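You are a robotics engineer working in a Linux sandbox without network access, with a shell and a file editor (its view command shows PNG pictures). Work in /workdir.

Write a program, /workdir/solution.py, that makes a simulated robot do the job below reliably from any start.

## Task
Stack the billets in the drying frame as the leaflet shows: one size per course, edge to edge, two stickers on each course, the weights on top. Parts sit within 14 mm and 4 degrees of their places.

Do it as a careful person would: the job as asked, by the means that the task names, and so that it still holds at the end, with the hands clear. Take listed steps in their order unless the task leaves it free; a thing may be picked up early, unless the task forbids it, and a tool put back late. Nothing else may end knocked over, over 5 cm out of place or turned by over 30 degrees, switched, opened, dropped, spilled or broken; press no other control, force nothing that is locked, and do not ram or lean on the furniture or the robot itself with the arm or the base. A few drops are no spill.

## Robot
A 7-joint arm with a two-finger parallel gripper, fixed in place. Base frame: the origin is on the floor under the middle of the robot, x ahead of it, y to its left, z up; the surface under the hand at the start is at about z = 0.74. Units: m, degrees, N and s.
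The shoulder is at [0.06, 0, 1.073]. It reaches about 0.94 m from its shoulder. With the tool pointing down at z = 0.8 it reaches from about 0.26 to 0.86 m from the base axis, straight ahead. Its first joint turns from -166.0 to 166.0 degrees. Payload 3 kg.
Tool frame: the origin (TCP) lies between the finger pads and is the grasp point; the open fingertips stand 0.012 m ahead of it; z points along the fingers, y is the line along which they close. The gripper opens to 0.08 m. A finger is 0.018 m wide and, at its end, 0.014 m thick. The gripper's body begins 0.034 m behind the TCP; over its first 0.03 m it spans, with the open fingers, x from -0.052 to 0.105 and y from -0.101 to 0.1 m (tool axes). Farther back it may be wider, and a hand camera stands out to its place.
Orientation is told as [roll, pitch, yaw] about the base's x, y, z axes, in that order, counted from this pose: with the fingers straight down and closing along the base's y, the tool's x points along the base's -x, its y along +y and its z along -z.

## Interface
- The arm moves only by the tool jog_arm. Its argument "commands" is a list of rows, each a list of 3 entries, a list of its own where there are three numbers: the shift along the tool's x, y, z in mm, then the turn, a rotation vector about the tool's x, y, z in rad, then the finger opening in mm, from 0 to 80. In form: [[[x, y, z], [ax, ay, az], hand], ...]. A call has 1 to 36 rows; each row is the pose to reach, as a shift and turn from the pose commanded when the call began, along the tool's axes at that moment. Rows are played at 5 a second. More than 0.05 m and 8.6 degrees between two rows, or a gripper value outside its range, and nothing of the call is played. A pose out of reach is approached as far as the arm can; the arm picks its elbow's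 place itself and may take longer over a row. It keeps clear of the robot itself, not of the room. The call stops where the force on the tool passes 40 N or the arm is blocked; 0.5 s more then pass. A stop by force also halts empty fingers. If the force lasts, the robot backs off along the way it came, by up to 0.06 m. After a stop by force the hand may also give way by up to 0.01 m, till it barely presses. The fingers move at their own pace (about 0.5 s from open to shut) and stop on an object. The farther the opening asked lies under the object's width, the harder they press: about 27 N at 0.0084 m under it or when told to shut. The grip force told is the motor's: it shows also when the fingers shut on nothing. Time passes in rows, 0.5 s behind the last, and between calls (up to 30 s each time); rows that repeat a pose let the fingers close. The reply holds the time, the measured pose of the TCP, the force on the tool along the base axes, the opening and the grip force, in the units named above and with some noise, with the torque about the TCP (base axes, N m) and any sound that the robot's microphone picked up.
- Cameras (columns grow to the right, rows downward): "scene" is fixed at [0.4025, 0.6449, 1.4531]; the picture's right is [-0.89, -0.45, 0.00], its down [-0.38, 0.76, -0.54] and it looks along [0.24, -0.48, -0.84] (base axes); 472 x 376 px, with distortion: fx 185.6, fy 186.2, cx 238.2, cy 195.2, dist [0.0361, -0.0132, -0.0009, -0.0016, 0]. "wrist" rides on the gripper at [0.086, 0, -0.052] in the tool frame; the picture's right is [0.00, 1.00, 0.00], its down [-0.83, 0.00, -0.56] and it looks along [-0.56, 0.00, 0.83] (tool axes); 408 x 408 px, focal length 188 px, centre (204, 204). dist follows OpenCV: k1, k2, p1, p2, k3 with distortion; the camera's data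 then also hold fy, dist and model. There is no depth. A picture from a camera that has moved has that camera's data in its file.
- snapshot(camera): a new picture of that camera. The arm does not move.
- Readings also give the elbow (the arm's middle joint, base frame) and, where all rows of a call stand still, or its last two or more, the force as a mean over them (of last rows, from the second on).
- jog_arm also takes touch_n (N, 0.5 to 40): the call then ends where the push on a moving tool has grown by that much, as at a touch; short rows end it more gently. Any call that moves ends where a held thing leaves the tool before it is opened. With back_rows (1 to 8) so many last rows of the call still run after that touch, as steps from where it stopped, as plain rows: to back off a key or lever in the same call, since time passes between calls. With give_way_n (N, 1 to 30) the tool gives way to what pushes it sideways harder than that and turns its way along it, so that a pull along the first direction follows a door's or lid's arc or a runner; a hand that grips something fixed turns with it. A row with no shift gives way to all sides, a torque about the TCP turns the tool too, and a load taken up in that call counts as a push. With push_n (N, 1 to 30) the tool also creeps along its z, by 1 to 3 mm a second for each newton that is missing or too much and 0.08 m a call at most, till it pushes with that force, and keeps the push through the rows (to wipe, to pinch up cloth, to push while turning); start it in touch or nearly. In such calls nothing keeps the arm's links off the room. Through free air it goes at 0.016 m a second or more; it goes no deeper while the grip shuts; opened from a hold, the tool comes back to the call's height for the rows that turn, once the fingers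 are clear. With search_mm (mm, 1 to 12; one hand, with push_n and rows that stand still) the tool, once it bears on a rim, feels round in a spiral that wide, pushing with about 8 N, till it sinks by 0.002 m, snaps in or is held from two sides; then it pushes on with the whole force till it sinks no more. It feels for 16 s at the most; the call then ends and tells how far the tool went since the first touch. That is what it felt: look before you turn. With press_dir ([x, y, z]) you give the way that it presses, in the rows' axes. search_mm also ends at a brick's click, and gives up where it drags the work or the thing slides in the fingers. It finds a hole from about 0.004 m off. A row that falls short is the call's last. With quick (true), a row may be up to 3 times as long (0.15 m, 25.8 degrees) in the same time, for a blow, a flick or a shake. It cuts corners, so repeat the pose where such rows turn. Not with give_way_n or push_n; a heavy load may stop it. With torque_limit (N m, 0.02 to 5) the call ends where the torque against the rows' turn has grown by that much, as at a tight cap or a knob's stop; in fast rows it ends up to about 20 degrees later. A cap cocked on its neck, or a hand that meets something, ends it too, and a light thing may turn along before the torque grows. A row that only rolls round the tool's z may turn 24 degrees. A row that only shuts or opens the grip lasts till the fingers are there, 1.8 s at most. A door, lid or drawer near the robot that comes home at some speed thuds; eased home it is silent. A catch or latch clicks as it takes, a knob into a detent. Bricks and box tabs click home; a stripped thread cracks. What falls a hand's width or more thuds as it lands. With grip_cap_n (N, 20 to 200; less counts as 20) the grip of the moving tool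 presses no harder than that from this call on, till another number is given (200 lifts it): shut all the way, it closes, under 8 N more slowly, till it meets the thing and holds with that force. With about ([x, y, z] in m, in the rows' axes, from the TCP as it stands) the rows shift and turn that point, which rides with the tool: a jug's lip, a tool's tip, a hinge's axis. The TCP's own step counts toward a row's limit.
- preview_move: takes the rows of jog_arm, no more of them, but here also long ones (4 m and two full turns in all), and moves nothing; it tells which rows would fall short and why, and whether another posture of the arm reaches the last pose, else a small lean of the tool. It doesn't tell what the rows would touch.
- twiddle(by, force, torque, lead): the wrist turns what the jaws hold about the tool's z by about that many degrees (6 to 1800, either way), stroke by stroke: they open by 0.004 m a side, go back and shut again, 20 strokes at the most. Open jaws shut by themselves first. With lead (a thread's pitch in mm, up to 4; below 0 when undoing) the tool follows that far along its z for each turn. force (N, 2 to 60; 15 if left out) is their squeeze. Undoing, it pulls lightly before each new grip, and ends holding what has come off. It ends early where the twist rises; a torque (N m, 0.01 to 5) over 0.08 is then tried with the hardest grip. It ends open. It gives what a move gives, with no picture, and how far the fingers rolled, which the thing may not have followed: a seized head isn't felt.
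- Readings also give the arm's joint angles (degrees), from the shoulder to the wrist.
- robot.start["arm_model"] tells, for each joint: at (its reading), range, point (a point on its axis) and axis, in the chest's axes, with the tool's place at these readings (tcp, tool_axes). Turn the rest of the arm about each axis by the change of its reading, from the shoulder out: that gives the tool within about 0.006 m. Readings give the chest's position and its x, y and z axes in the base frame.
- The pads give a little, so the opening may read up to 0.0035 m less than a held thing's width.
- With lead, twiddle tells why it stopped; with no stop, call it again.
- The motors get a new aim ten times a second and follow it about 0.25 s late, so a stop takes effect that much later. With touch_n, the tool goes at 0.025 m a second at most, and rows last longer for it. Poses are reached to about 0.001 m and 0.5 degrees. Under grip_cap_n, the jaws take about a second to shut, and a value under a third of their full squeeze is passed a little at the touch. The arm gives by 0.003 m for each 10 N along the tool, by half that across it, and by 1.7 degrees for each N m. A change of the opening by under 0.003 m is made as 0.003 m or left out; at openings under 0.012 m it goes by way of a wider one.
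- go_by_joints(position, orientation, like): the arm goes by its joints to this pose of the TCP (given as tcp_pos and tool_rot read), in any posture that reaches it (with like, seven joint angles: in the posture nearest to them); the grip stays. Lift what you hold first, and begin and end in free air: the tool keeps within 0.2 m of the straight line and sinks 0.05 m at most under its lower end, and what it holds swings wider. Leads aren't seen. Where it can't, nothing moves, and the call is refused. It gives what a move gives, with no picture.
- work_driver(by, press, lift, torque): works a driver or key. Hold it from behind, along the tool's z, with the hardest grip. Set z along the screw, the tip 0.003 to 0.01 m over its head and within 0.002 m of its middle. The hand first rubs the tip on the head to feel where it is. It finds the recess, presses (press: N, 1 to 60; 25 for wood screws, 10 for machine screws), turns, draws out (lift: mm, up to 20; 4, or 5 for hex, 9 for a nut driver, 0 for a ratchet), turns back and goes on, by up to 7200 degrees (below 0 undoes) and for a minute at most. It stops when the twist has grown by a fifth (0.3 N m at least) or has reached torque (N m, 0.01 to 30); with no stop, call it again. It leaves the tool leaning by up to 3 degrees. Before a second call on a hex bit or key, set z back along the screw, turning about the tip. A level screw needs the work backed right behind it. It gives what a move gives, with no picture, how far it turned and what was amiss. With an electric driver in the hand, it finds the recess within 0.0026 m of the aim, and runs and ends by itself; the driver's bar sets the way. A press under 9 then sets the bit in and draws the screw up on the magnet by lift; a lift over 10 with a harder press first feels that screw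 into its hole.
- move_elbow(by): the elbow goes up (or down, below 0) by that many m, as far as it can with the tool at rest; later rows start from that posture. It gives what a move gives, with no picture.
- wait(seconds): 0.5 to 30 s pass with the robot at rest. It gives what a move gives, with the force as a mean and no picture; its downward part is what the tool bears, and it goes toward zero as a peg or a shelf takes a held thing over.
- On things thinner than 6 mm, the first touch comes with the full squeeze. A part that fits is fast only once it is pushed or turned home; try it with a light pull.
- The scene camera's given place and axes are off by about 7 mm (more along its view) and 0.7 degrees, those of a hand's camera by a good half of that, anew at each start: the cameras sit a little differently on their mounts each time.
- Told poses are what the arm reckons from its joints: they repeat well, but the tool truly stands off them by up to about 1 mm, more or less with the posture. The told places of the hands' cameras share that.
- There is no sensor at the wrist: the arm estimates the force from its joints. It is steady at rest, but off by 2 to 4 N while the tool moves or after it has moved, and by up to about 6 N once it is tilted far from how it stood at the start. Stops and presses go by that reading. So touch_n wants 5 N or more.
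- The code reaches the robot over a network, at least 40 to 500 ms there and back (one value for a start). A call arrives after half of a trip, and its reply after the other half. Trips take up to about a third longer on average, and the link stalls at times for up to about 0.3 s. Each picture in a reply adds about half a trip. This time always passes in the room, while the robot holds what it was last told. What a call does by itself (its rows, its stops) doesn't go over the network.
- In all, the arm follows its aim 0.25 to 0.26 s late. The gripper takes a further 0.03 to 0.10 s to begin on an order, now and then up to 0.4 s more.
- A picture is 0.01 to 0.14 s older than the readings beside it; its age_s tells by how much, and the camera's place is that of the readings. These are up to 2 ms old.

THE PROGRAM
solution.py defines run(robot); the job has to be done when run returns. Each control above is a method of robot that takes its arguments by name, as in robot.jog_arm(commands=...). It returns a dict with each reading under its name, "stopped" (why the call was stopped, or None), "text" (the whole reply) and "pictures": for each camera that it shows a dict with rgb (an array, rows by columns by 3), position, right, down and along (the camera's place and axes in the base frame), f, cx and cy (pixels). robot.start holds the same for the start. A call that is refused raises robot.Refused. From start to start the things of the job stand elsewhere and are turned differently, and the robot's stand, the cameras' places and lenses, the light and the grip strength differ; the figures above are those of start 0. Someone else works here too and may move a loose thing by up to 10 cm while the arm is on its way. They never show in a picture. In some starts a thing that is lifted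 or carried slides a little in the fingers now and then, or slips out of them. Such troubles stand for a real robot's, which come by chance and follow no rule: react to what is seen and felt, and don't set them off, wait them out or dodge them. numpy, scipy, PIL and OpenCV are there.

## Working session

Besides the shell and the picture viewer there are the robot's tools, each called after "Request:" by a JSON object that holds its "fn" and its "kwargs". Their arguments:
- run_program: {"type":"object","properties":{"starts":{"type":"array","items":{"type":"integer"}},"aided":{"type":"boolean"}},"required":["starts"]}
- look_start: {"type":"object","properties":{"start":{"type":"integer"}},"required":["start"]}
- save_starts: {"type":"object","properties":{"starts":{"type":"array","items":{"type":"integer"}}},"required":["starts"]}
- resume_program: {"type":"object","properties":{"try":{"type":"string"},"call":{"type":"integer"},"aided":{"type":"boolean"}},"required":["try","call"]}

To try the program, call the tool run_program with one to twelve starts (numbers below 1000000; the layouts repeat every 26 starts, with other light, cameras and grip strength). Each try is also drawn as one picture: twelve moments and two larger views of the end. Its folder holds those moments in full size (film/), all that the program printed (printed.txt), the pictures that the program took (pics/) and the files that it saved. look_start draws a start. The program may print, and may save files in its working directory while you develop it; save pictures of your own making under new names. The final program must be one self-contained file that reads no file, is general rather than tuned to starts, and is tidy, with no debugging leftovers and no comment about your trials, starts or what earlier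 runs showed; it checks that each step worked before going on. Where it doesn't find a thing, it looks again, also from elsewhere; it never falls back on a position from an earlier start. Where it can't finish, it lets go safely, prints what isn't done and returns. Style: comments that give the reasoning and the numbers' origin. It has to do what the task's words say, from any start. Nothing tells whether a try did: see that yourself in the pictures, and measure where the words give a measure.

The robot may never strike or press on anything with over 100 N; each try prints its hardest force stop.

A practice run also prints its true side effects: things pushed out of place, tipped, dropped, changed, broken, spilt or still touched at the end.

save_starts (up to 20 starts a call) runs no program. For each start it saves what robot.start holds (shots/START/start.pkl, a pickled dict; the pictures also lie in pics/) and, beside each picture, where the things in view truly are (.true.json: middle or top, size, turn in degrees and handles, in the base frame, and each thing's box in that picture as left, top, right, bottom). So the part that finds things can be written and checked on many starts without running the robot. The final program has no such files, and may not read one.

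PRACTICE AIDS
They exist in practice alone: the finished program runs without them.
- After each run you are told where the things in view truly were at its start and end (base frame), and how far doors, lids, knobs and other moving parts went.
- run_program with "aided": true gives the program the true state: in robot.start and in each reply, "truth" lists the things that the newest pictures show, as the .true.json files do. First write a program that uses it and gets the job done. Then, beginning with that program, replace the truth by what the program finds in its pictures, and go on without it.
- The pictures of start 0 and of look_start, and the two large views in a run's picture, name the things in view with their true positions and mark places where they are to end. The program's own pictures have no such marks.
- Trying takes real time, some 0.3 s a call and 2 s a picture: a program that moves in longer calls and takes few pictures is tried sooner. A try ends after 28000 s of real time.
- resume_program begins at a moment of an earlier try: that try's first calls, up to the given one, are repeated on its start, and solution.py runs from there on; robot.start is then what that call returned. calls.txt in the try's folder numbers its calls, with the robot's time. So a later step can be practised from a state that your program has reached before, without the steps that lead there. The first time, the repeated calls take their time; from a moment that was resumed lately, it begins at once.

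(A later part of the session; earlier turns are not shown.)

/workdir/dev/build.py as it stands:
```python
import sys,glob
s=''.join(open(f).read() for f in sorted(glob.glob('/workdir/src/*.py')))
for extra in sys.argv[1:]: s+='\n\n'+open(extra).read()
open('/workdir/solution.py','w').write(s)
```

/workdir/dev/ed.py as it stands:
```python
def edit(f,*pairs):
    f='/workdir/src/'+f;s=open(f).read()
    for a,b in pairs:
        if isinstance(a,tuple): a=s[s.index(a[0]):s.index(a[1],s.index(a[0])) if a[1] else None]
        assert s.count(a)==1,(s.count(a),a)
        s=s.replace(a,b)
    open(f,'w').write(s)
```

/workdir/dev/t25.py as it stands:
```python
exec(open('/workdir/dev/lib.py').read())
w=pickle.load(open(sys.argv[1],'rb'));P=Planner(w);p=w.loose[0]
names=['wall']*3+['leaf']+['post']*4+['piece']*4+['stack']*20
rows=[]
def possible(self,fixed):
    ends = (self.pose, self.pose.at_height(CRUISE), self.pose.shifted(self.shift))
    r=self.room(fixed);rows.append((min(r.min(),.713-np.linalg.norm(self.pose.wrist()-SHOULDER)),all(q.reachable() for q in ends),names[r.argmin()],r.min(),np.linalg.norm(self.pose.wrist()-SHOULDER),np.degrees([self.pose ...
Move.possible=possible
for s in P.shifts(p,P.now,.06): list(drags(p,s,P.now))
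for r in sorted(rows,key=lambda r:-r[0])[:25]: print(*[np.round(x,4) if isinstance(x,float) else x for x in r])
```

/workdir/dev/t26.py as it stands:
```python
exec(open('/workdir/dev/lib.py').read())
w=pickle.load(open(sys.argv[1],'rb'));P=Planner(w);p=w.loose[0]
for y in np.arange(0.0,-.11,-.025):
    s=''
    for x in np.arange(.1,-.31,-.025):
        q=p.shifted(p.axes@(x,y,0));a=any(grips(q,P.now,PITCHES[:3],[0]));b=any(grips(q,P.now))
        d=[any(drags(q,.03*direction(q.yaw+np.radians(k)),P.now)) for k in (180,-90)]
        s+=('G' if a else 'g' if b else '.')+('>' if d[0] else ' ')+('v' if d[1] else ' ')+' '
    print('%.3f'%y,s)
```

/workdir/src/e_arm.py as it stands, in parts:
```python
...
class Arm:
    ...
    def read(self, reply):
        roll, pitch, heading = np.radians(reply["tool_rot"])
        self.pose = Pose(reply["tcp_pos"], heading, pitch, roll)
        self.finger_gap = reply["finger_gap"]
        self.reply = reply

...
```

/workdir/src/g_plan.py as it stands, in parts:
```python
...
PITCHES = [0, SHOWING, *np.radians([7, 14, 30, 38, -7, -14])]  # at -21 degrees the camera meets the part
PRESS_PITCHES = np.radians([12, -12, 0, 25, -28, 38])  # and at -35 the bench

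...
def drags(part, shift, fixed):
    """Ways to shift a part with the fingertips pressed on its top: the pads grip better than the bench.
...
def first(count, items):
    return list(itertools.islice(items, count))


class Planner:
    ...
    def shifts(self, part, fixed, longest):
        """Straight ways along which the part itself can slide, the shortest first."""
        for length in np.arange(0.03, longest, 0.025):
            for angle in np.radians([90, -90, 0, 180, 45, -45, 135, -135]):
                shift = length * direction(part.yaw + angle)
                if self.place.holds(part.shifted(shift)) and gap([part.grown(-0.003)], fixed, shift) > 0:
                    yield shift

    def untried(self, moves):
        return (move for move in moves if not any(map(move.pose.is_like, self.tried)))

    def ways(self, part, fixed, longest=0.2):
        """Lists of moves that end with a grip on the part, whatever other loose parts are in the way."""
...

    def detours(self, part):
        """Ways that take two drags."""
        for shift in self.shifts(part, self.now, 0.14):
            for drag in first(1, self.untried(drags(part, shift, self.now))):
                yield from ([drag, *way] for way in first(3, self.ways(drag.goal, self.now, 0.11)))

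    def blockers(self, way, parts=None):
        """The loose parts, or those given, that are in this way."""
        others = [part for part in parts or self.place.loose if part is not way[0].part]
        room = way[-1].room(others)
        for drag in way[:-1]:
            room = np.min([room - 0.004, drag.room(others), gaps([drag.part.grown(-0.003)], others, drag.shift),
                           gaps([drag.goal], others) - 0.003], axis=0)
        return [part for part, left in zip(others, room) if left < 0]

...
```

```bash
cd /workdir && sed -i 's/PRESS_PITCHES = np.radians(\[12, -12, 0, 25, -28, 38\])/PRESS_PITCHES = np.radians([12, -12, 0, 25, -20, -28, 32, 38])/' src/g_plan.py && OMP_NUM_THREADS=1 python dev/t26.py /tmp/fail6_0.pkl; OMP_NUM_THREADS=1 python dev/t25.py /tmp/fail6_0.pkl | head -12;  OMP_NUM_THREADS=1 python dev/sim.py "[0]" "[6]"
```

```text
0.000 .   .   .   .>  .>  .>  .>  .>  .>  .>  .>  .>  .>  .>  .>  .>v .>v 
-0.025 .   .   .>  .>  .>  .>  .>  .>  .>  .>  .>  .>  .>  .>v .>v .>v g>v 
-0.050 g   .>  g>  .>  .>  g>v .>v .>v .>v .>v .>  g>  g>  G>  G>  G>v G>v 
-0.075 g>  g>  .>  G>  g>  g>  .>  .>  .>  .>  .>  g>  g>  g>v G>v G>v G>v 
-0.100 g>  G>  G>  G   g>  g   g   .   .   .   .   g>  g>  g>  G>  G>  G>v 
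0.0059 False post 0.0087 0.7071 [-12.  11.] 0 [-0.071  0.006] [0.03 0.  ] 0.0087 0.0216
0.0059 True stack 0.0206 0.7071 [-12.  11.] 0 [-0.071  0.006] [-0.03 -0.  ] 0.0223 0.0217
0.0059 True post 0.0191 0.7071 [-12.  11.] 0 [-0.071  0.006] [-0.055 -0.   ] 0.0191 0.0217
0.0037 False post 0.0037 0.7071 [-12.  11.] 0 [-0.071  0.006] [0.055 0.   ] 0.0037 0.0215
0.0005 True stack 0.0005 0.685 [-20.  11.] 0 [-0.071  0.004] [-0.03 -0.  ] 0.0028 0.0235
0.0001 True stack 0.0001 0.685 [-20.  11.] 0 [-0.071  0.004] [0.03 0.  ] 0.0024 0.0235
-0.001 True post -0.001 0.6945 [-20.  14.] 0.08 [-0.03   0.004] [-0.03 -0.  ] -0.001 0.0233
-0.001 True post -0.001 0.6945 [-20.  14.] 0.08 [-0.03   0.004] [-0.055 -0.   ] -0.001 0.0233
-0.0014 False post 0.0019 0.7144 [-12.  14.] 0.08 [-0.03   0.004] [0.021 0.021] 0.0019 0.0049
-0.0014 False leaf 0.005 0.7144 [-12.  14.] 0.08 [-0.03   0.004] [-0.021  0.021] 0.0069 0.005
-0.0014 True post -0.0014 0.6925 [-20.  14.] 0.08 [-0.03   0.002] [-0.021  0.021] -0.0014 0.0069
-0.0034 False post 0.0033 0.7164 [-12.  14.] 0.08 [-0.03   0.006] [0.03 0.  ] 0.0033 0.0214
6/0 FAIL Q cG dG 54/0 cG Q cN QQ dQ 130/12 QssNNNNs ds 29/-12 sWW cG dW 54/-12 W ds 30/12 s (151s max 10)
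1 failed
```

```bash
cd /workdir && sed -i 's/PRESS_PITCHES = np.radians(\[12, -12, 0, 25, -20, -28, 32, 38\])/PRESS_PITCHES = np.radians([12, -12, 0, 25, -17, -28, 38])/' src/g_plan.py && python - <<'E'
exec(open('dev/ed.py').read())
edit('g_plan.py',(('    def detours(','    def blockers'),'''    def detours(self, part, deeper=True):
        """Ways that take two drags, or failing that, three."""
        starts = []
        for shift in self.shifts(part, self.now, 0.2):
            for drag in first(1, self.untried(drags(part, shift, self.now))):
                starts.append(drag)
                yield from ([drag, *way] for way in first(3, self.ways(drag.goal, self.now, 0.11)))
        for drag in starts[-2:] if deeper else ():
            yield from ([drag, *way] for way in self.detours(drag.goal, deeper=False))

'''))
E
OMP_NUM_THREADS=1 python dev/sim.py "[0]" "[6]"
```

```text
6/0 ok  cG dG 29/0 cG ds 130/-12 ds 29/-12 QQ cN ds 55/0 QQ dQ 130/12 QssNNNNs ds 29/-12 sWW dW 54/-12 W ds 105/-12 s ds 30/12 sGG (86s max 15)
0 failed
```

```bash
cd /workdir && python dev/build.py dev/devtools.py && python -c "import ast;ast.parse(open('solution.py').read())"
```

```text
(no output)
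```

Request:
{"fn": "run_program", "kwargs": {"starts": [58,77,61,74,63,68,75,52,64,53,54,55]}}

```text
start 58: the program ran to its end; ended at 1890 s after 801 calls; force stops 0; side effects: none; picture: runs/036_start58/film.png
truly, at the start (base frame, m): drying frame middle [0.505, 0.286, 0.83], turned -48.0 degrees; short square billet middle [0.284, 0.455, 0.755], turned -46.0 degrees; short square billet middle [0.13, 0.525, 0.755], turned -43.0 degrees; short square billet middle [0.641, 0.069, 0.755], turned -45.0 degrees; short square billet middle [0.75, -0.033, 0.755], turned -49.0 degrees; short square billet middle [0.917, -0.117, 0.755], turned -50.0 degrees; short sticker middle [0.446, 0.599, 0.748], turned 25.0 degrees; short sticker middle [0.626, 0.125, 0.748], turned -46.0 degrees; short narrow billet middle [0.18, 0.464, 0.752], turned -48.0 degrees; short narrow billet middle [0.036, 0.665, 0.752], turned -54.0 degrees; short narrow billet middle [0.405, 0.141, 0.752], turned 44.0 degrees; short narrow billet middle [0.753, -0.143, 0.752], turned 129.0 degrees; short sticker middle [0.283, 0.78, 0.748], turned -121.0 degrees; short sticker middle [0.819, 0.149, 0.748], turned 42.0 degrees; short wide billet middle [0.307, 0.363, 0.749], turned -44.0 degrees; short wide billet middle [0.076, 0.574, 0.749], turned -47.0 degrees
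truly, at the end (base frame, m): drying frame middle [0.505, 0.286, 0.83], turned -48.0 degrees; short square billet middle [0.554, 0.235, 0.785], turned -48.0 degrees; short square billet middle [0.53, 0.26, 0.785], turned 132.0 degrees; short square billet middle [0.506, 0.286, 0.785], turned -48.0 degrees; short square billet middle [0.484, 0.313, 0.785], turned -48.0 degrees; short square billet middle [0.46, 0.339, 0.785], turned -48.0 degrees; short narrow billet middle [0.521, 0.271, 0.828], turned 132.0 degrees; short narrow billet middle [0.49, 0.303, 0.828], turned -48.0 degrees; short narrow billet middle [0.55, 0.238, 0.828], turned -48.0 degrees; short narrow billet middle [0.463, 0.337, 0.828], turned 132.0 degrees; short sticker middle [0.579, 0.354, 0.882], turned -139.0 degrees; short wide billet middle [0.469, 0.331, 0.865], turned -48.0 degrees; short wide billet middle [0.545, 0.244, 0.865], turned 132.0 degrees; short wide billet middle [0.507, 0.288, 0.865], turned -48.0 degrees; short sticker middle [0.43, 0.221, 0.848], turned 42.0 degrees; short sticker middle [0.431, 0.22, 0.882], turned 42.0 degrees
Looking again: a weight is not where it was
The stack is complete.

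start 77: the program ran to its end; ended at 1347 s after 669 calls; force stops 0; side effects: none; picture: runs/036_start77/film.png
truly, at the start (base frame, m): drying frame middle [0.295, 0.322, 0.83], turned 135.0 degrees; short square billet middle [0.138, 0.529, 0.755], turned -47.0 degrees; short square billet middle [0.037, 0.647, 0.755], turned -48.0 degrees; short square billet middle [0.506, 0.168, 0.755], turned -46.0 degrees; short square billet middle [0.63, 0.055, 0.755], turned -49.0 degrees; short square billet middle [0.836, 0.002, 0.755], turned -42.0 degrees; short sticker middle [0.287, 0.68, 0.748], turned 45.0 degrees; short sticker middle [0.691, 0.266, 0.748], turned 44.0 degrees; short narrow billet middle [0.087, 0.582, 0.752], turned -49.0 degrees; short narrow billet middle [-0.042, 0.798, 0.752], turned 132.0 degrees; short narrow billet middle [0.449, 0.217, 0.752], turned -48.0 degrees; short narrow billet middle [0.715, 0.012, 0.752], turned -36.0 degrees; short sticker middle [0.335, 0.699, 0.748], turned 48.0 degrees; short sticker middle [0.726, 0.339, 0.748], turned 51.0 degrees; short wide billet middle [0.22, 0.497, 0.749], turned -44.0 degrees; short wide billet middle [0.064, 0.78, 0.749], turned -43.0 degrees
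truly, at the end (base frame, m): drying frame middle [0.295, 0.322, 0.83], turned 135.0 degrees; short square billet middle [0.27, 0.348, 0.785], turned -45.0 degrees; short square billet middle [0.321, 0.3, 0.785], turned -45.0 degrees; short square billet middle [0.244, 0.372, 0.785], turned -45.0 degrees; short square billet middle [0.295, 0.324, 0.785], turned -45.0 degrees; short square billet middle [0.346, 0.276, 0.785], turned -45.0 degrees; short narrow billet middle [0.25, 0.372, 0.828], turned -45.0 degrees; short narrow billet middle [0.311, 0.308, 0.828], turned -45.0 degrees; short narrow billet middle [0.343, 0.278, 0.828], turned -45.0 degrees; short narrow billet middle [0.281, 0.341, 0.828], turned -45.0 degrees; short sticker middle [0.223, 0.252, 0.848], turned 45.0 degrees; short sticker middle [0.364, 0.393, 0.848], turned 45.0 degrees; short wide billet middle [0.338, 0.284, 0.865], turned -45.0 degrees; short wide billet middle [0.296, 0.323, 0.865], turned -45.0 degrees; short wide billet middle [0.255, 0.365, 0.865], turned -45.0 degrees; short sticker middle [0.224, 0.251, 0.882], turned -135.0 degrees
The stack is complete.

start 61: the program ran to its end; ended at 1409 s after 732 calls; force stops 0; side effects: none; picture: runs/036_start61/film.png
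truly, at the start (base frame, m): drying frame middle [0.461, -0.246, 0.83], turned -140.0 degrees; short square billet middle [0.602, 0.023, 0.755], turned -134.0 degrees; short square billet middle [0.758, 0.05, 0.755], turned -139.0 degrees; short square billet middle [0.276, -0.428, 0.755], turned -137.0 degrees; short square billet middle [0.13, -0.499, 0.755], turned -133.0 degrees; short square billet middle [-0.01, -0.603, 0.755], turned -126.0 degrees; short sticker middle [0.749, -0.15, 0.748], turned -43.0 degrees; short sticker middle [0.283, -0.755, 0.748], turned -11.0 degrees; short narrow billet middle [0.637, 0.075, 0.752], turned -135.0 degrees; short narrow billet middle [0.817, 0.239, 0.752], turned 45.0 degrees; short narrow billet middle [0.308, -0.343, 0.752], turned -135.0 degrees; short narrow billet middle [0.077, -0.54, 0.752], turned -135.0 degrees; short sticker middle [0.781, -0.185, 0.748], turned -44.0 degrees; short sticker middle [0.403, -0.569, 0.748], turned -52.0 degrees; short wide billet middle [0.572, -0.073, 0.749], turned -141.0 degrees; short wide billet middle [0.859, 0.095, 0.749], turned 45.0 degrees
truly, at the end (base frame, m): drying frame middle [0.461, -0.246, 0.83], turned -140.0 degrees; short square billet middle [0.409, -0.294, 0.785], turned 40.0 degrees; short sticker middle [0.398, -0.169, 0.882], turned -50.0 degrees; short narrow billet middle [0.411, -0.29, 0.828], turned -141.0 degrees; short wide billet middle [0.506, -0.211, 0.865], turned -140.0 degrees; short wide billet middle [0.462, -0.249, 0.865], turned -140.0 degrees; short wide billet middle [0.417, -0.285, 0.865], turned -140.0 degrees; short sticker middle [0.398, -0.168, 0.848], turned 130.0 degrees; steel weight middle [0.524, -0.323, 0.897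], turned 40.0 degrees; steel weight middle [0.397, -0.17, 0.897], turned 40.0 degrees; leaflet middle [0.752, -0.547, 0.873], turned -134.0 degrees
Looking again: the hand came down on something
The stack is complete.

start 74: the program ran to its end; ended at 1368 s after 709 calls; force stops 0; side effects: none; picture: runs/036_start74/film.png
truly, at the start (base frame, m): drying frame middle [0.39, 0.326, 0.83], turned -41.0 degrees; short square billet middle [0.18, 0.498, 0.755], turned -48.0 degrees; short square billet middle [0.055, 0.6, 0.755], turned -47.0 degrees; short square billet middle [0.541, 0.109, 0.755], turned -45.0 degrees; short square billet middle [0.68, 0.03, 0.755], turned -45.0 degrees; short square billet middle [0.873, -0.024, 0.755], turned 150.0 degrees; short sticker middle [0.336, 0.644, 0.748], turned -129.0 degrees; short sticker middle [0.612, 0.33, 0.748], turned 43.0 degrees; short narrow billet middle [0.135, 0.557, 0.752], turned -49.0 degrees; short narrow billet middle [0.011, 0.788, 0.752], turned -34.0 degrees; short narrow billet middle [0.506, 0.181, 0.752], turned -47.0 degrees; short narrow billet middle [0.776, 0.016, 0.752], turned -46.0 degrees; short sticker middle [0.414, 0.663, 0.748], turned 51.0 degrees; short sticker middle [0.743, 0.286, 0.748], turned 47.0 degrees; short wide billet middle [0.24, 0.45, 0.749], turned -43.0 degrees; short wide billet middle [0.016, 0.658, 0.749], turned -45.0 degrees
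truly, at the end (base frame, m): drying frame middle [0.39, 0.326, 0.83], turned -41.0 degrees; short square billet middle [0.363, 0.351, 0.785], turned 139.0 degrees; short square billet middle [0.337, 0.375, 0.785], turned -41.0 degrees; short square billet middle [0.416, 0.306, 0.785], turned -41.0 degrees; short square billet middle [0.443, 0.283, 0.785], turned 139.0 degrees; short sticker middle [0.325, 0.25, 0.808], turned -130.0 degrees; short narrow billet middle [0.34, 0.372, 0.828], turned -40.0 degrees; short narrow billet middle [0.407, 0.314, 0.828], turned -40.0 degrees; short narrow billet middle [0.441, 0.286, 0.828], turned -40.0 degrees; short narrow billet middle [0.374, 0.344, 0.828], turned -40.0 degrees; short sticker middle [0.325, 0.25, 0.848], turned -131.0 degrees; short sticker middle [0.454, 0.403, 0.848], turned -131.0 degrees; short wide billet middle [0.433, 0.289, 0.865], turned -40.0 degrees; short wide billet middle [0.391, 0.328, 0.865], turned -40.0 degrees; short wide billet middle [0.346, 0.366, 0.865], turned -40.0 degrees; short sticker middle [0.325, 0.25, 0.882], turned -131.0 degrees
Looking again: the fingers did not close on the weight
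The stack is complete.

start 63: the program ran to its end; ended at 1368 s after 691 calls; force stops 0; side effects: none; picture: runs/036_start63/film.png
truly, at the start (base frame, m): drying frame middle [0.498, 0.078, 0.83], turned -6.0 degrees; short square billet middle [0.397, 0.332, 0.755], turned -92.0 degrees; short square billet middle [0.44, 0.463, 0.755], turned -90.0 degrees; short square billet middle [0.44, -0.188, 0.755], turned -83.0 degrees; short square billet middle [0.426, -0.35, 0.755], turned -85.0 degrees; short square billet middle [0.399, -0.527, 0.755], turned -90.0 degrees; short sticker middle [0.626, 0.342, 0.748], turned 0.0 degrees; short sticker middle [0.687, -0.412, 0.748], turned -142.0 degrees; short narrow billet middle [0.407, 0.404, 0.752], turned -91.0 degrees; short narrow billet middle [0.429, 0.649, 0.752], turned 91.0 degrees; short narrow billet middle [0.404, -0.109, 0.752], turned -87.0 degrees; short narrow billet middle [0.436, -0.427, 0.752], turned -90.0 degrees; short sticker middle [0.679, 0.376, 0.748], turned -3.0 degrees; short sticker middle [0.644, -0.182, 0.748], turned -8.0 degrees; short wide billet middle [0.457, 0.256, 0.749], turned -90.0 degrees; short wide billet middle [0.417, 0.537, 0.749], turned -90.0 degrees
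truly, at the end (base frame, m): drying frame middle [0.498, 0.078, 0.83], turned -6.0 degrees; short square billet middle [0.566, 0.074, 0.785], turned 174.0 degrees; short square billet middle [0.496, 0.08, 0.785], turned -6.0 degrees; short square billet middle [0.426, 0.085, 0.785], turned -6.0 degrees; short square billet middle [0.461, 0.084, 0.785], turned -6.0 degrees; short square billet middle [0.531, 0.078, 0.785], turned -6.0 degrees; short sticker middle [0.489, -0.02, 0.848], turned 84.0 degrees; short narrow billet middle [0.476, 0.082, 0.828], turned 173.0 degrees; short narrow billet middle [0.563, 0.073, 0.828], turned -7.0 degrees; short narrow billet middle [0.432, 0.086, 0.828], turned -7.0 degrees; short narrow billet middle [0.52, 0.078, 0.828], turned -7.0 degrees; short sticker middle [0.51, 0.178, 0.848], turned -96.0 degrees; short sticker middle [0.511, 0.179, 0.808], turned 84.0 degrees; short wide billet middle [0.439, 0.087, 0.865], turned -7.0 degrees; short wide billet middle [0.555, 0.074, 0.865], turned -7.0 degrees; short wide billet middle [0.497, 0.08, 0.865], turned -7.0 degrees
The stack is complete.

start 68: the program ran to its end; ended at 1398 s after 703 calls; force stops 0; side effects: none; picture: runs/036_start68/film.png
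truly, at the start (base frame, m): drying frame middle [0.458, 0.093, 0.83], turned -180.0 degrees; short square billet middle [0.447, 0.335, 0.755], turned 91.0 degrees; short square billet middle [0.5, 0.485, 0.755], turned -91.0 degrees; short square billet middle [0.514, -0.211, 0.755], turned -89.0 degrees; short square billet middle [0.409, -0.352, 0.755], turned -85.0 degrees; short square billet middle [0.516, -0.551, 0.755], turned -111.0 degrees; short sticker middle [0.635, 0.335, 0.748], turned -169.0 degrees; short sticker middle [0.743, -0.17, 0.748], turned -172.0 degrees; short narrow billet middle [0.42, 0.404, 0.752], turned -87.0 degrees; short narrow billet middle [0.445, 0.638, 0.752], turned -95.0 degrees; short narrow billet middle [0.454, -0.087, 0.752], turned -100.0 degrees; short narrow billet middle [0.431, -0.435, 0.752], turned -91.0 degrees; short sticker middle [0.714, 0.504, 0.748], turned -177.0 degrees; short sticker middle [0.688, -0.21, 0.748], turned 1.0 degrees; short wide billet middle [0.428, 0.264, 0.749], turned -93.0 degrees; short wide billet middle [0.426, 0.554, 0.749], turned -90.0 degrees
truly, at the end (base frame, m): drying frame middle [0.458, 0.093, 0.83], turned -180.0 degrees; short square billet middle [0.387, 0.092, 0.785], turned 180.0 degrees; short square billet middle [0.492, 0.096, 0.785], turned 180.0 degrees; short square billet middle [0.457, 0.093, 0.785], turned 0.0 degrees; short square billet middle [0.422, 0.093, 0.785], turned 0.0 degrees; short square billet middle [0.527, 0.098, 0.785], turned 0.0 degrees; short sticker middle [0.458, 0.193, 0.848], turned 91.0 degrees; short narrow billet middle [0.434, 0.09, 0.828], turned -180.0 degrees; short narrow billet middle [0.522, 0.095, 0.828], turned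 -180.0 degrees; short narrow billet middle [0.39, 0.094, 0.828], turned 0.0 degrees; short narrow billet middle [0.478, 0.095, 0.828], turned 0.0 degrees; short sticker middle [0.458, 0.193, 0.882], turned 90.0 degrees; short wide billet middle [0.457, 0.094, 0.865], turned 180.0 degrees; short wide billet middle [0.515, 0.092, 0.865], turned 180.0 degrees; short wide billet middle [0.399, 0.093, 0.865], turned 0.0 degrees; short sticker middle [0.46, -0.006, 0.882], turned 90.0 degrees
The stack is complete.

start 75: the program ran to its end; ended at 1710 s after 942 calls; force stops 1, the hardest at 40 N; side effects: none; picture: runs/036_start75/film.png
truly, at the start (base frame, m): drying frame middle [0.323, -0.288, 0.83], turned -139.0 degrees; short square billet middle [0.489, -0.089, 0.755], turned -135.0 degrees; short square billet middle [0.607, -0.006, 0.755], turned -135.0 degrees; short square billet middle [0.135, -0.471, 0.755], turned -141.0 degrees; short square billet middle [0.023, -0.597, 0.755], turned -135.0 degrees; short square billet middle [-0.045, -0.784, 0.755], turned -130.0 degrees; short sticker middle [0.648, -0.233, 0.748], turned -47.0 degrees; short sticker middle [0.211, -0.744, 0.748], turned 133.0 degrees; short narrow billet middle [0.566, -0.07, 0.752], turned -140.0 degrees; short narrow billet middle [0.802, 0.031, 0.752], turned 40.0 degrees; short narrow billet middle [0.226, -0.444, 0.752], turned -136.0 degrees; short narrow billet middle [-0.041, -0.632, 0.752], turned -133.0 degrees; short sticker middle [0.666, -0.3, 0.748], turned -50.0 degrees; short sticker middle [0.345, -0.771, 0.748], turned -43.0 degrees; short wide billet middle [0.432, -0.133, 0.749], turned -137.0 degrees; short wide billet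 middle [0.695, 0.017, 0.749], turned -132.0 degrees
truly, at the end (base frame, m): drying frame middle [0.323, -0.288, 0.83], turned -139.0 degrees; short square billet middle [0.27, -0.335, 0.785], turned -139.0 degrees; short sticker middle [0.257, -0.211, 0.848], turned 132.0 degrees; short narrow billet middle [0.274, -0.334, 0.828], turned -139.0 degrees; short sticker middle [0.389, -0.363, 0.882], turned -48.0 degrees; short wide billet middle [0.365, -0.25, 0.865], turned 42.0 degrees; short wide billet middle [0.324, -0.29, 0.865], turned 42.0 degrees; short wide billet middle [0.28, -0.328, 0.865], turned -138.0 degrees; short sticker middle [0.257, -0.212, 0.882], turned -48.0 degrees; steel weight middle [0.257, -0.213, 0.897], turned 42.0 degrees; steel weight middle [0.39, -0.362, 0.897], turned -139.0 degrees; leaflet middle [0.644, -0.661, 0.873], turned -136.0 degrees
Looking again: a weight is not where it was
Looking again: the weight sits badly in the fingers
Looking again: the weight sits badly in the fingers
Looking again: the fingers did not close on the weight
Looking again: a weight is not where it was
The stack is complete.

start 52: the program ran to its end; ended at 1846 s after 1058 calls; force stops 0; side effects: none; picture: runs/036_start52/film.png
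truly, at the start (base frame, m): drying frame middle [0.529, 0.061, 0.83], turned -91.0 degrees; short square billet middle [0.404, 0.327, 0.755], turned -94.0 degrees; short square billet middle [0.424, 0.486, 0.755], turned -88.0 degrees; short square billet middle [0.458, -0.205, 0.755], turned -87.0 degrees; short square billet middle [0.439, -0.355, 0.755], turned -90.0 degrees; short square billet middle [0.412, -0.541, 0.755], turned -81.0 degrees; short sticker middle [0.656, 0.343, 0.748], turned 139.0 degrees; short sticker middle [0.63, -0.21, 0.748], turned 1.0 degrees; short narrow billet middle [0.402, 0.405, 0.752], turned -90.0 degrees; short narrow billet middle [0.461, 0.652, 0.752], turned -86.0 degrees; short narrow billet middle [0.436, -0.139, 0.752], turned -88.0 degrees; short narrow billet middle [0.527, -0.416, 0.752], turned -91.0 degrees; short sticker middle [0.691, 0.487, 0.748], turned 93.0 degrees; short sticker middle [0.801, -0.298, 0.748], turned -177.0 degrees; short wide billet middle [0.31, 0.105, 0.749], turned 7.0 degrees; short wide billet middle [0.479, 0.57, 0.749], turned -89.0 degrees
truly, at the end (base frame, m): drying frame middle [0.529, 0.061, 0.83], turned -91.0 degrees; short square billet middle [0.529, 0.025, 0.785], turned 89.0 degrees; short square billet middle [0.529, 0.06, 0.785], turned 89.0 degrees; short square billet middle [0.527, -0.01, 0.785], turned -91.0 degrees; short square billet middle [0.531, 0.13, 0.785], turned -91.0 degrees; short sticker middle [0.429, 0.061, 0.848], turned 179.0 degrees; short narrow billet middle [0.53, -0.006, 0.828], turned -91.0 degrees; short narrow billet middle [0.533, 0.082, 0.828], turned -91.0 degrees; short narrow billet middle [0.53, 0.126, 0.828], turned -91.0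 degrees; short narrow billet middle [0.532, 0.038, 0.828], turned -91.0 degrees; short sticker middle [0.629, 0.06, 0.848], turned -1.0 degrees; short sticker middle [0.429, 0.062, 0.882], turned 179.0 degrees; short wide billet middle [0.531, 0.118, 0.865], turned -91.0 degrees; short wide billet middle [0.532, 0.06, 0.865], turned 89.0 degrees; short wide billet middle [0.53, 0.002, 0.865], turned -91.0 degrees; short sticker middle [0.629, 0.059, 0.882], turned -1.0 degrees
Looking again: the fingers did not close on the weight
Looking again: no weight was found that the hand can get at
Looking again: no weight was found that the hand can get at
Looking again: no weight was found that the hand can get at
Looking again: no weight was found that the hand can get at
Looking again: no weight was found that the hand can get at
The stack is complete.

start 64: the program ran to its end; ended at 1389 s after 711 calls; force stops 0; side effects: none; picture: runs/036_start64/film.png
truly, at the start (base frame, m): drying frame middle [0.398, -0.327, 0.83], turned -34.0 degrees; short square billet middle [0.551, -0.074, 0.755], turned -136.0 degrees; short square billet middle [0.645, 0.049, 0.755], turned -135.0 degrees; short square billet middle [0.181, -0.454, 0.755], turned -138.0 degrees; short square billet middle [0.076, -0.559, 0.755], turned -135.0 degrees; short square billet middle [-0.086, -0.666, 0.755], turned -126.0 degrees; short sticker middle [0.704, -0.192, 0.748], turned -37.0 degrees; short sticker middle [0.309, -0.6, 0.748], turned -44.0 degrees; short narrow billet middle [0.573, -0.003, 0.752], turned -136.0 degrees; short narrow billet middle [0.774, 0.173, 0.752], turned -144.0 degrees; short narrow billet middle [0.213, -0.393, 0.752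], turned -137.0 degrees; short narrow billet middle [0.148, -0.755, 0.752], turned 44.0 degrees; short sticker middle [0.732, -0.249, 0.748], turned -48.0 degrees; short sticker middle [0.332, -0.653, 0.748], turned -40.0 degrees; short wide billet middle [0.492, -0.145, 0.749], turned -138.0 degrees; short wide billet middle [0.675, 0.111, 0.749], turned -135.0 degrees
truly, at the end (base frame, m): drying frame middle [0.398, -0.327, 0.83], turned -34.0 degrees; short sticker middle [0.456, -0.244, 0.848], turned 56.0 degrees; short wide billet middle [0.35, -0.292, 0.865], turned 146.0 degrees; short wide billet middle [0.447, -0.357, 0.865], turned -34.0 degrees; short wide billet middle [0.399, -0.324, 0.865], turned -34.0 degrees; short sticker middle [0.455, -0.244, 0.882], turned -124.0 degrees; steel weight middle [0.455, -0.244, 0.897], turned -35.0 degrees; steel weight middle [0.342, -0.409, 0.897], turned -34.0 degrees; leaflet middle [0.699, -0.614, 0.873], turned -135.0 degrees
The stack is complete.

start 53: the program ran to its end; ended at 1613 s after 711 calls; force stops 0; side effects: none; picture: runs/036_start53/film.png
truly, at the start (base frame, m): drying frame middle [0.488, 0.046, 0.83], turned -88.0 degrees; short square billet middle [0.415, 0.322, 0.755], turned -89.0 degrees; short square billet middle [0.438, 0.468, 0.755], turned -94.0 degrees; short square billet middle [0.443, -0.198, 0.755], turned -90.0 degrees; short square billet middle [0.44, -0.358, 0.755], turned -88.0 degrees; short square billet middle [0.541, -0.551, 0.755], turned -100.0 degrees; short sticker middle [0.692, 0.521, 0.748], turned -41.0 degrees; short sticker middle [0.62, -0.2, 0.748], turned -4.0 degrees; short narrow billet middle [0.428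, 0.396, 0.752], turned -92.0 degrees; short narrow billet middle [0.513, 0.65, 0.752], turned 94.0 degrees; short narrow billet middle [0.443, -0.139, 0.752], turned -89.0 degrees; short narrow billet middle [0.414, -0.421, 0.752], turned -89.0 degrees; short sticker middle [0.659, 0.302, 0.748], turned -177.0 degrees; short sticker middle [0.707, -0.122, 0.748], turned 6.0 degrees; short wide billet middle [0.414, 0.238, 0.749], turned -87.0 degrees; short wide billet middle [0.426, 0.554, 0.749], turned -89.0 degrees
truly, at the end (base frame, m): drying frame middle [0.488, 0.046, 0.83], turned -88.0 degrees; short square billet middle [0.49, 0.083, 0.785], turned -88.0 degrees; short square billet middle [0.49, 0.013, 0.785], turned 92.0 degrees; short square billet middle [0.486, 0.118, 0.785], turned -88.0 degrees; short square billet middle [0.49, 0.048, 0.785], turned -88.0 degrees; short square billet middle [0.495, -0.022, 0.785], turned -88.0 degrees; short sticker middle [0.388, 0.044, 0.882], turned -178.0 degrees; short sticker middle [0.588, 0.049, 0.808], turned 2.0 degrees; short narrow billet middle [0.486, 0.112, 0.828], turned 92.0 degrees; short narrow billet middle [0.492, 0.024, 0.828], turned -88.0 degrees; short narrow billet middle [0.49, -0.02, 0.828], turned -88.0 degrees; short narrow billet middle [0.491, 0.068, 0.828], turned -88.0 degrees; short sticker middle [0.588, 0.05, 0.848], turned -179.0 degrees; short wide billet middle [0.495, -0.011, 0.865], turned -88.0 degrees; short wide billet middle [0.491, 0.046, 0.865], turned -88.0 degrees; short wide billet middle [0.489, 0.104, 0.865], turned -88.0 degrees
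The stack is complete.

start 54: the program ran to its end; ended at 1457 s after 707 calls; force stops 0; side effects: none; picture: runs/036_start54/film.png
truly, at the start (base frame, m): drying frame middle [0.447, 0.249, 0.83], turned -53.0 degrees; short square billet middle [0.235, 0.43, 0.755], turned -47.0 degrees; short square billet middle [0.152, 0.561, 0.755], turned -45.0 degrees; short square billet middle [0.625, 0.047, 0.755], turned -46.0 degrees; short square billet middle [0.735, -0.035, 0.755], turned -45.0 degrees; short square billet middle [0.896, -0.138, 0.755], turned -42.0 degrees; short sticker middle [0.377, 0.549, 0.748], turned 47.0 degrees; short sticker middle [0.763, 0.19, 0.748], turned 54.0 degrees; short narrow billet middle [0.185, 0.485, 0.752], turned -48.0 degrees; short narrow billet middle [0.048, 0.738, 0.752], turned -50.0 degrees; short narrow billet middle [0.571, 0.104, 0.752], turned -48.0 degrees; short narrow billet middle [0.759, -0.124, 0.752], turned -43.0 degrees; short sticker middle [0.506, 0.639, 0.748], turned 49.0 degrees; short sticker middle [0.839, 0.208, 0.748], turned 38.0 degrees; short wide billet middle [0.294, 0.383, 0.749], turned -46.0 degrees; short wide billet middle [0.107, 0.64, 0.749], turned -46.0 degrees
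truly, at the end (base frame, m): drying frame middle [0.447, 0.249, 0.83], turned -53.0 degrees; short square billet middle [0.408, 0.305, 0.785], turned -53.0 degrees; short sticker middle [0.526, 0.311, 0.808], turned -143.0 degrees; short narrow billet middle [0.41, 0.303, 0.828], turned -53.0 degrees; short sticker middle [0.367, 0.189, 0.848], turned 37.0 degrees; short wide billet middle [0.414, 0.297, 0.865], turned -53.0 degrees; short wide billet middle [0.449, 0.251, 0.865], turned -53.0 degrees; short wide billet middle [0.484, 0.204, 0.865], turned -53.0 degrees; short sticker middle [0.367, 0.19, 0.882], turned -142.0 degrees; steel weight middle [0.526, 0.31, 0.897], turned 127.0 degrees; steel weight middle [0.367, 0.189, 0.897], turned 127.0 degrees; leaflet middle [0.791, 0.593, 0.873], turned -45.0 degrees
Looking again: a square billet is not where it was
The stack is complete.

start 55: the program ran to its end; ended at 1498 s after 663 calls; force stops 0; side effects: none; picture: runs/036_start55/film.png
truly, at the start (base frame, m): drying frame middle [0.479, 0.009, 0.83], turned 175.0 degrees; short square billet middle [0.4, 0.288, 0.755], turned -88.0 degrees; short square billet middle [0.427, 0.436, 0.755], turned -91.0 degrees; short square billet middle [0.46, -0.238, 0.755], turned -96.0 degrees; short square billet middle [0.424, -0.401, 0.755], turned -87.0 degrees; short square billet middle [0.453, -0.573, 0.755], turned 99.0 degrees; short sticker middle [0.632, 0.316, 0.748], turned -6.0 degrees; short sticker middle [0.64, -0.259, 0.748], turned 3.0 degrees; short narrow billet middle [0.414, 0.362, 0.752], turned -87.0 degrees; short narrow billet middle [0.46, 0.612, 0.752], turned 79.0 degrees; short narrow billet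 middle [0.443, -0.162, 0.752], turned -92.0 degrees; short narrow billet middle [0.447, -0.477, 0.752], turned -85.0 degrees; short sticker middle [0.688, 0.331, 0.748], turned -1.0 degrees; short sticker middle [0.84, -0.306, 0.748], turned -93.0 degrees; short wide billet middle [0.431, 0.191, 0.749], turned -95.0 degrees; short wide billet middle [0.44, 0.513, 0.749], turned -90.0 degrees
truly, at the end (base frame, m): drying frame middle [0.479, 0.009, 0.83], turned 175.0 degrees; short square billet middle [0.407, 0.015, 0.785], turned 175.0 degrees; short square billet middle [0.511, 0.007, 0.785], turned 175.0 degrees; short square billet middle [0.442, 0.012, 0.785], turned -5.0 degrees; short square billet middle [0.477, 0.011, 0.785], turned -5.0 degrees; short square billet middle [0.547, 0.006, 0.785], turned 175.0 degrees; short sticker middle [0.487, 0.109, 0.808], turned 85.0 degrees; short narrow billet middle [0.456, 0.014, 0.828], turned -5.0 degrees; short narrow billet middle [0.544, 0.009, 0.828], turned -5.0 degrees; short narrow billet middle [0.412, 0.016, 0.828], turned -5.0 degrees; short narrow billet middle [0.5, 0.009, 0.828], turned -5.0 degrees; short sticker middle [0.487, 0.109, 0.848], turned -94.0 degrees; short sticker middle [0.471, -0.09, 0.882], turned -94.0 degrees; short wide billet middle [0.419, 0.015, 0.865], turned 175.0 degrees; short wide billet middle [0.535, 0.008, 0.865], turned -5.0 degrees; short wide billet middle [0.477, 0.011, 0.865], turned -5.0 degrees
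The stack is complete.
```

```bash
cd /workdir; ls runs/036_start58/film | tail -5; for s in 58 61 74 75 52 54; do echo == $s; grep -n "TROUBLE" -B1 -A1 runs/036_start$s/log.txt | cut -c1-360 | grep -v '^--' | head -24; done; grep -h "STOP\|blocked\|unwind" runs/036_*/log.txt | grep -o "STOP [^S]*\|stopped in[^;]*" | cut -c1-100 | head -20
```

```text
07_955s.png
08_1176s.png
09_1376s.png
10_1698s.png
11_1890s.png
== 58
36-19 stack wei (271 688) 22 t1767 see (0.00 0.00) 0.00 0
37:TROUBLE a weight is not where it was (270.4 689.4 989.9) (-1.6 -1.7 -0.20) 1773.9 (out of reach, approached as far as the arm can: row 1) frame (0.06 0.34) -0.02 64 0.98
38-survey {} ((weight (206.1 681.7) 14.0))
== 61
16-10 carry wei (258 -392) 7 t741 see (0.91 -0.37) -0.42 1.0 see (-1.6 0.37) -0.03 0.90 STOP (0.42 0.37 12.0) (0.30 -1.2 1.5) (0.09 0.18 0.02) STOP (0.22 0.17 12.1) (0.60 -1.1 1.4) (0.01 0.11 -0.03)
17:TROUBLE the hand came down on something (258.3 -392.8 767.9) (0.60 -1.1 1.4) 758.1 () frame (-0.48 -0.01) -0.01 112 1.0
18-survey {} ((weight (203.6 -322.0) 14.0))
== 74
26-18 stack wei (151 471) 22 t1193 see (-0.18 -0.56) -0.15 1.0 see (0.24 0.56) 0.03 1.0 grip 0.00 16.3
27:TROUBLE the fingers did not close on the weight (152.7 473.4 757.4) (0.60 2.1 2.4) 1210.1 () frame (0.63 -0.07) 0.02 63 0.98
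28-survey {} ((weight (107.8 549.6) 14.0))
== 75
26-19 stack wei (516 -490) 22 t1156 see (0.00 0.00) 0.00 0
27:TROUBLE a weight is not where it was (518.1 -489.8 990.3) (1.3 0.30 1.9) 1161.7 (out of reach, approached as far as the arm can: row 1) frame (-0.50 0.15) -0.02 62 1.0
28-survey {} ((weight (527.2 -505.8) 25.0))
29-19 stack wei (527 -505) 22 t1232 see (-0.34 0.47) 0.05 0.78 see (-0.40 -0.25) 0.13 0.66 grip 14.8 29.9 held (-2.9 0.22) (-0.51 -0.33) 82.8 50
30:TROUBLE the weight sits badly in the fingers (389.6 -361.7 990.2) (2.1 1.3 -5.0) 1263.7 (out of reach, approached as far as the arm can: row 1) frame (-0.39 0.24) 0.02 62 1.0
31-survey {} ()
32-19 stack wei (526 -505) 22 t1348 see (0.09 0.86) -0.09 1.0 see (-0.08 -0.86) 0.05 0.61 grip 14.8 30.1 held (-3.6 -0.14) (0.94 -0.05) 82.4 50
33:TROUBLE the weight sits badly in the fingers (389.3 -361.1 989.2) (0.80 -0.10 -5.2) 1374.4 (out of reach, approached as far as the arm can: row 1) frame (-0.28 0.29) -0.01 61 1.0
34-survey {} ()
35-19 stack wei (527 -504) 22 t1453 see (-0.54 0.79) 0.15 0.84 see (-0.08 -0.51) 0.01 0.69 grip 0.00 20.4
36:TROUBLE the fingers did not close on the weight (530.3 -502.8 763.4) (-0.20 -2.0 0.70) 1475.1 () frame (-0.39 0.07) 0.01 62 1.0
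37-survey {} ((weight (491.8 -443.4) 25.0))
39-19 stack wei (528 -487) 22 t1572 see (0.00 0.00) 0.00 0
40:TROUBLE a weight is not where it was (526.4 -488.7 990.0) (-0.20 0.00 1.0) 1583.4 (out of reach, approached as far as the arm can: row 1) frame (-0.35 0.15) 0.01 62 1.0
41-survey {} ((weight (500.9 -455.6) 14.0))
== 52
29-18 stack wei (405 333) 22 t1258 see (0.52 0.92) 0.12 1.0 see (0.54 -0.56) -0.16 1.0 grip 0.00 16.3
30:TROUBLE the fingers did not close on the weight (409.0 333.9 757.3) (-0.70 -1.5 2.4) 1273.8 () frame (-0.42 0.24) 0.01 61 1.0
31-survey {'weight': 1} ()
33-18 stack wei (387 -503) 22 t1358 see (0.65 -0.01) -0.06 1.0 see (-0.94 0.00) 0.05 1.0 grip 24.9 27.3 held (-0.79 0.42) (1.1 0.01) 99.6 50 thread (-0.01 -0.34 0.47) thread (-0.01 -0.34 0.47)
34:TROUBLE no weight was found that the hand can get at (428.9 64.9 989.1) (1.6 -1.3 0.50) 1402.2 () frame (-0.29 0.16) 0.04 61 1.0
35-survey {'weight': 1} ()
36-survey {'weight': 1} ()
37:TROUBLE no weight was found that the hand can get at (276.7 504.9 1014.6) (2.7 -1.2 -0.30) 1486.9 () frame (-0.19 0.21) 0.02 60 1.0
38-survey {'weight': 1} ()
39-survey {'weight': 1} ()
40:TROUBLE no weight was found that the hand can get at (227.6 523.5 1015.4) (3.2 0.00 1.6) 1573.3 () frame (-0.31 0.12) 0.04 61 1.0
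41-survey {'weight': 1} ()
42-survey {'weight': 1} ()
43:TROUBLE no weight was found that the hand can get at (306.8 491.3 1014.9) (2.4 -0.60 0.20) 1659.8 () frame (0.03 0.29) 0.03 60 1.0
44-survey {'weight': 1} ()
45-survey {'weight': 1} ()
46:TROUBLE no weight was found that the hand can get at (259.0 512.4 1014.8) (2.1 -0.10 1.5) 1747.7 () frame (-0.04 0.18) 0.06 59 1.0
47-survey {} ()
== 54
7-4 carry squ (891 -134) -14 t293 see (-6.8 -7.4) -0.34 0.51
8:TROUBLE a square billet is not where it was (855.7 -175.0 988.8) (-1.0 -2.1 2.1) 302.1 () frame (0.19 0.09) 0.02 344 0.82
9-survey {} ()
STOP (0.42 0.37 12.0) (0.30 -1.2 1.5) (0.09 0.18 0.02) 
STOP (0.22 0.17 12.1) (0.60 -1.1 1.4) (0.01 0.11 -0.03)
```

```bash
cd /workdir && sed -n '24,43p' runs/036_start75/log.txt | cut -c1-300 | grep -v "^TROUBLE" | sed -n '1,3p;11,16p'; tail -3 runs/036_start52/log.txt | cut -c1-300; OMP_NUM_THREADS=1 python dev/t23.py 036_start52 1 .40,.33
```

```text
18 stack wei (474 -503) 22 t1087 see (0.00 -0.51) -0.17 1.0 see (0.69 0.24) 0.06 1.0 grip 25.0 30.0 held (1.5 -0.16) (-0.18 -0.05) 100.8 50 thread (-0.66 -0.85 -0.33) thread (-0.66 -0.85 -0.33)
19 drag wei (550 -536) 12 t1132 see (0.46 0.04) -0.22 1.0 see (0.08 1.6) 0.17 1.0 top (0.46 -0.70 0.51) dragged (0.17 0.97 -14.7) (-1.4 1.4 2.6) None
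19 stack wei (516 -490) 22 t1156 see (0.00 0.00) 0.00 0
19 drag wei (491 -443) -12 t1543 see (0.10 0.49) 0.02 0.70 see (-2.8 1.7) -0.00 0.59 top (0.24 -0.05 -0.39) dragged (-0.29 -0.02 -24.9) (-0.70 2.2 9.6) None
19 stack wei (528 -487) 22 t1572 see (0.00 0.00) 0.00 0
survey {} ((weight (500.9 -455.6) 14.0))
19 drag wei (500 -455) -12 t1649 see (0.14 -0.55) -0.03 0.97 see (-1.7 -1.5) 0.15 0.66 top (0.17 -0.28 0.51) dragged (-3.8 5.4 0.40) (-0.30 0.50 1.2) stopped in row 10: the force on the tool passed its limit at 40 N (the readings are from after the stop); the commanded pose is now the measured one
19 stack wei (515 -476) 22 t1676 see (0.96 4.0) -0.31 1.0 see (-0.37 0.04) 0.08 0.94 grip 25.0 29.8 held (2.3 0.19) (0.54 0.02) 99.8 50 thread (-0.24 -0.47 0.17) thread (-0.24 -0.47 0.17)
TROUBLE no weight was found that the hand can get at (259.0 512.4 1014.8) (2.1 -0.10 1.5) 1747.7 () frame (-0.04 0.18) 0.06 59 1.0
survey {} ()
19 stack wei (371 419) 22 t1805 see (-0.26 -0.16) -0.08 1.0 see (0.00 -0.03) -0.07 1.0 grip 24.9 27.4 held (0.42 -0.59) (-0.66 0.03) 98.6 50 thread (-0.28 0.13 -0.53) thread (-0.28 0.13 -0.53)
weight [0.354 0.418 0.747] weight [0.244 0.025 0.014] 0
Counter({'weight': 1})
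```

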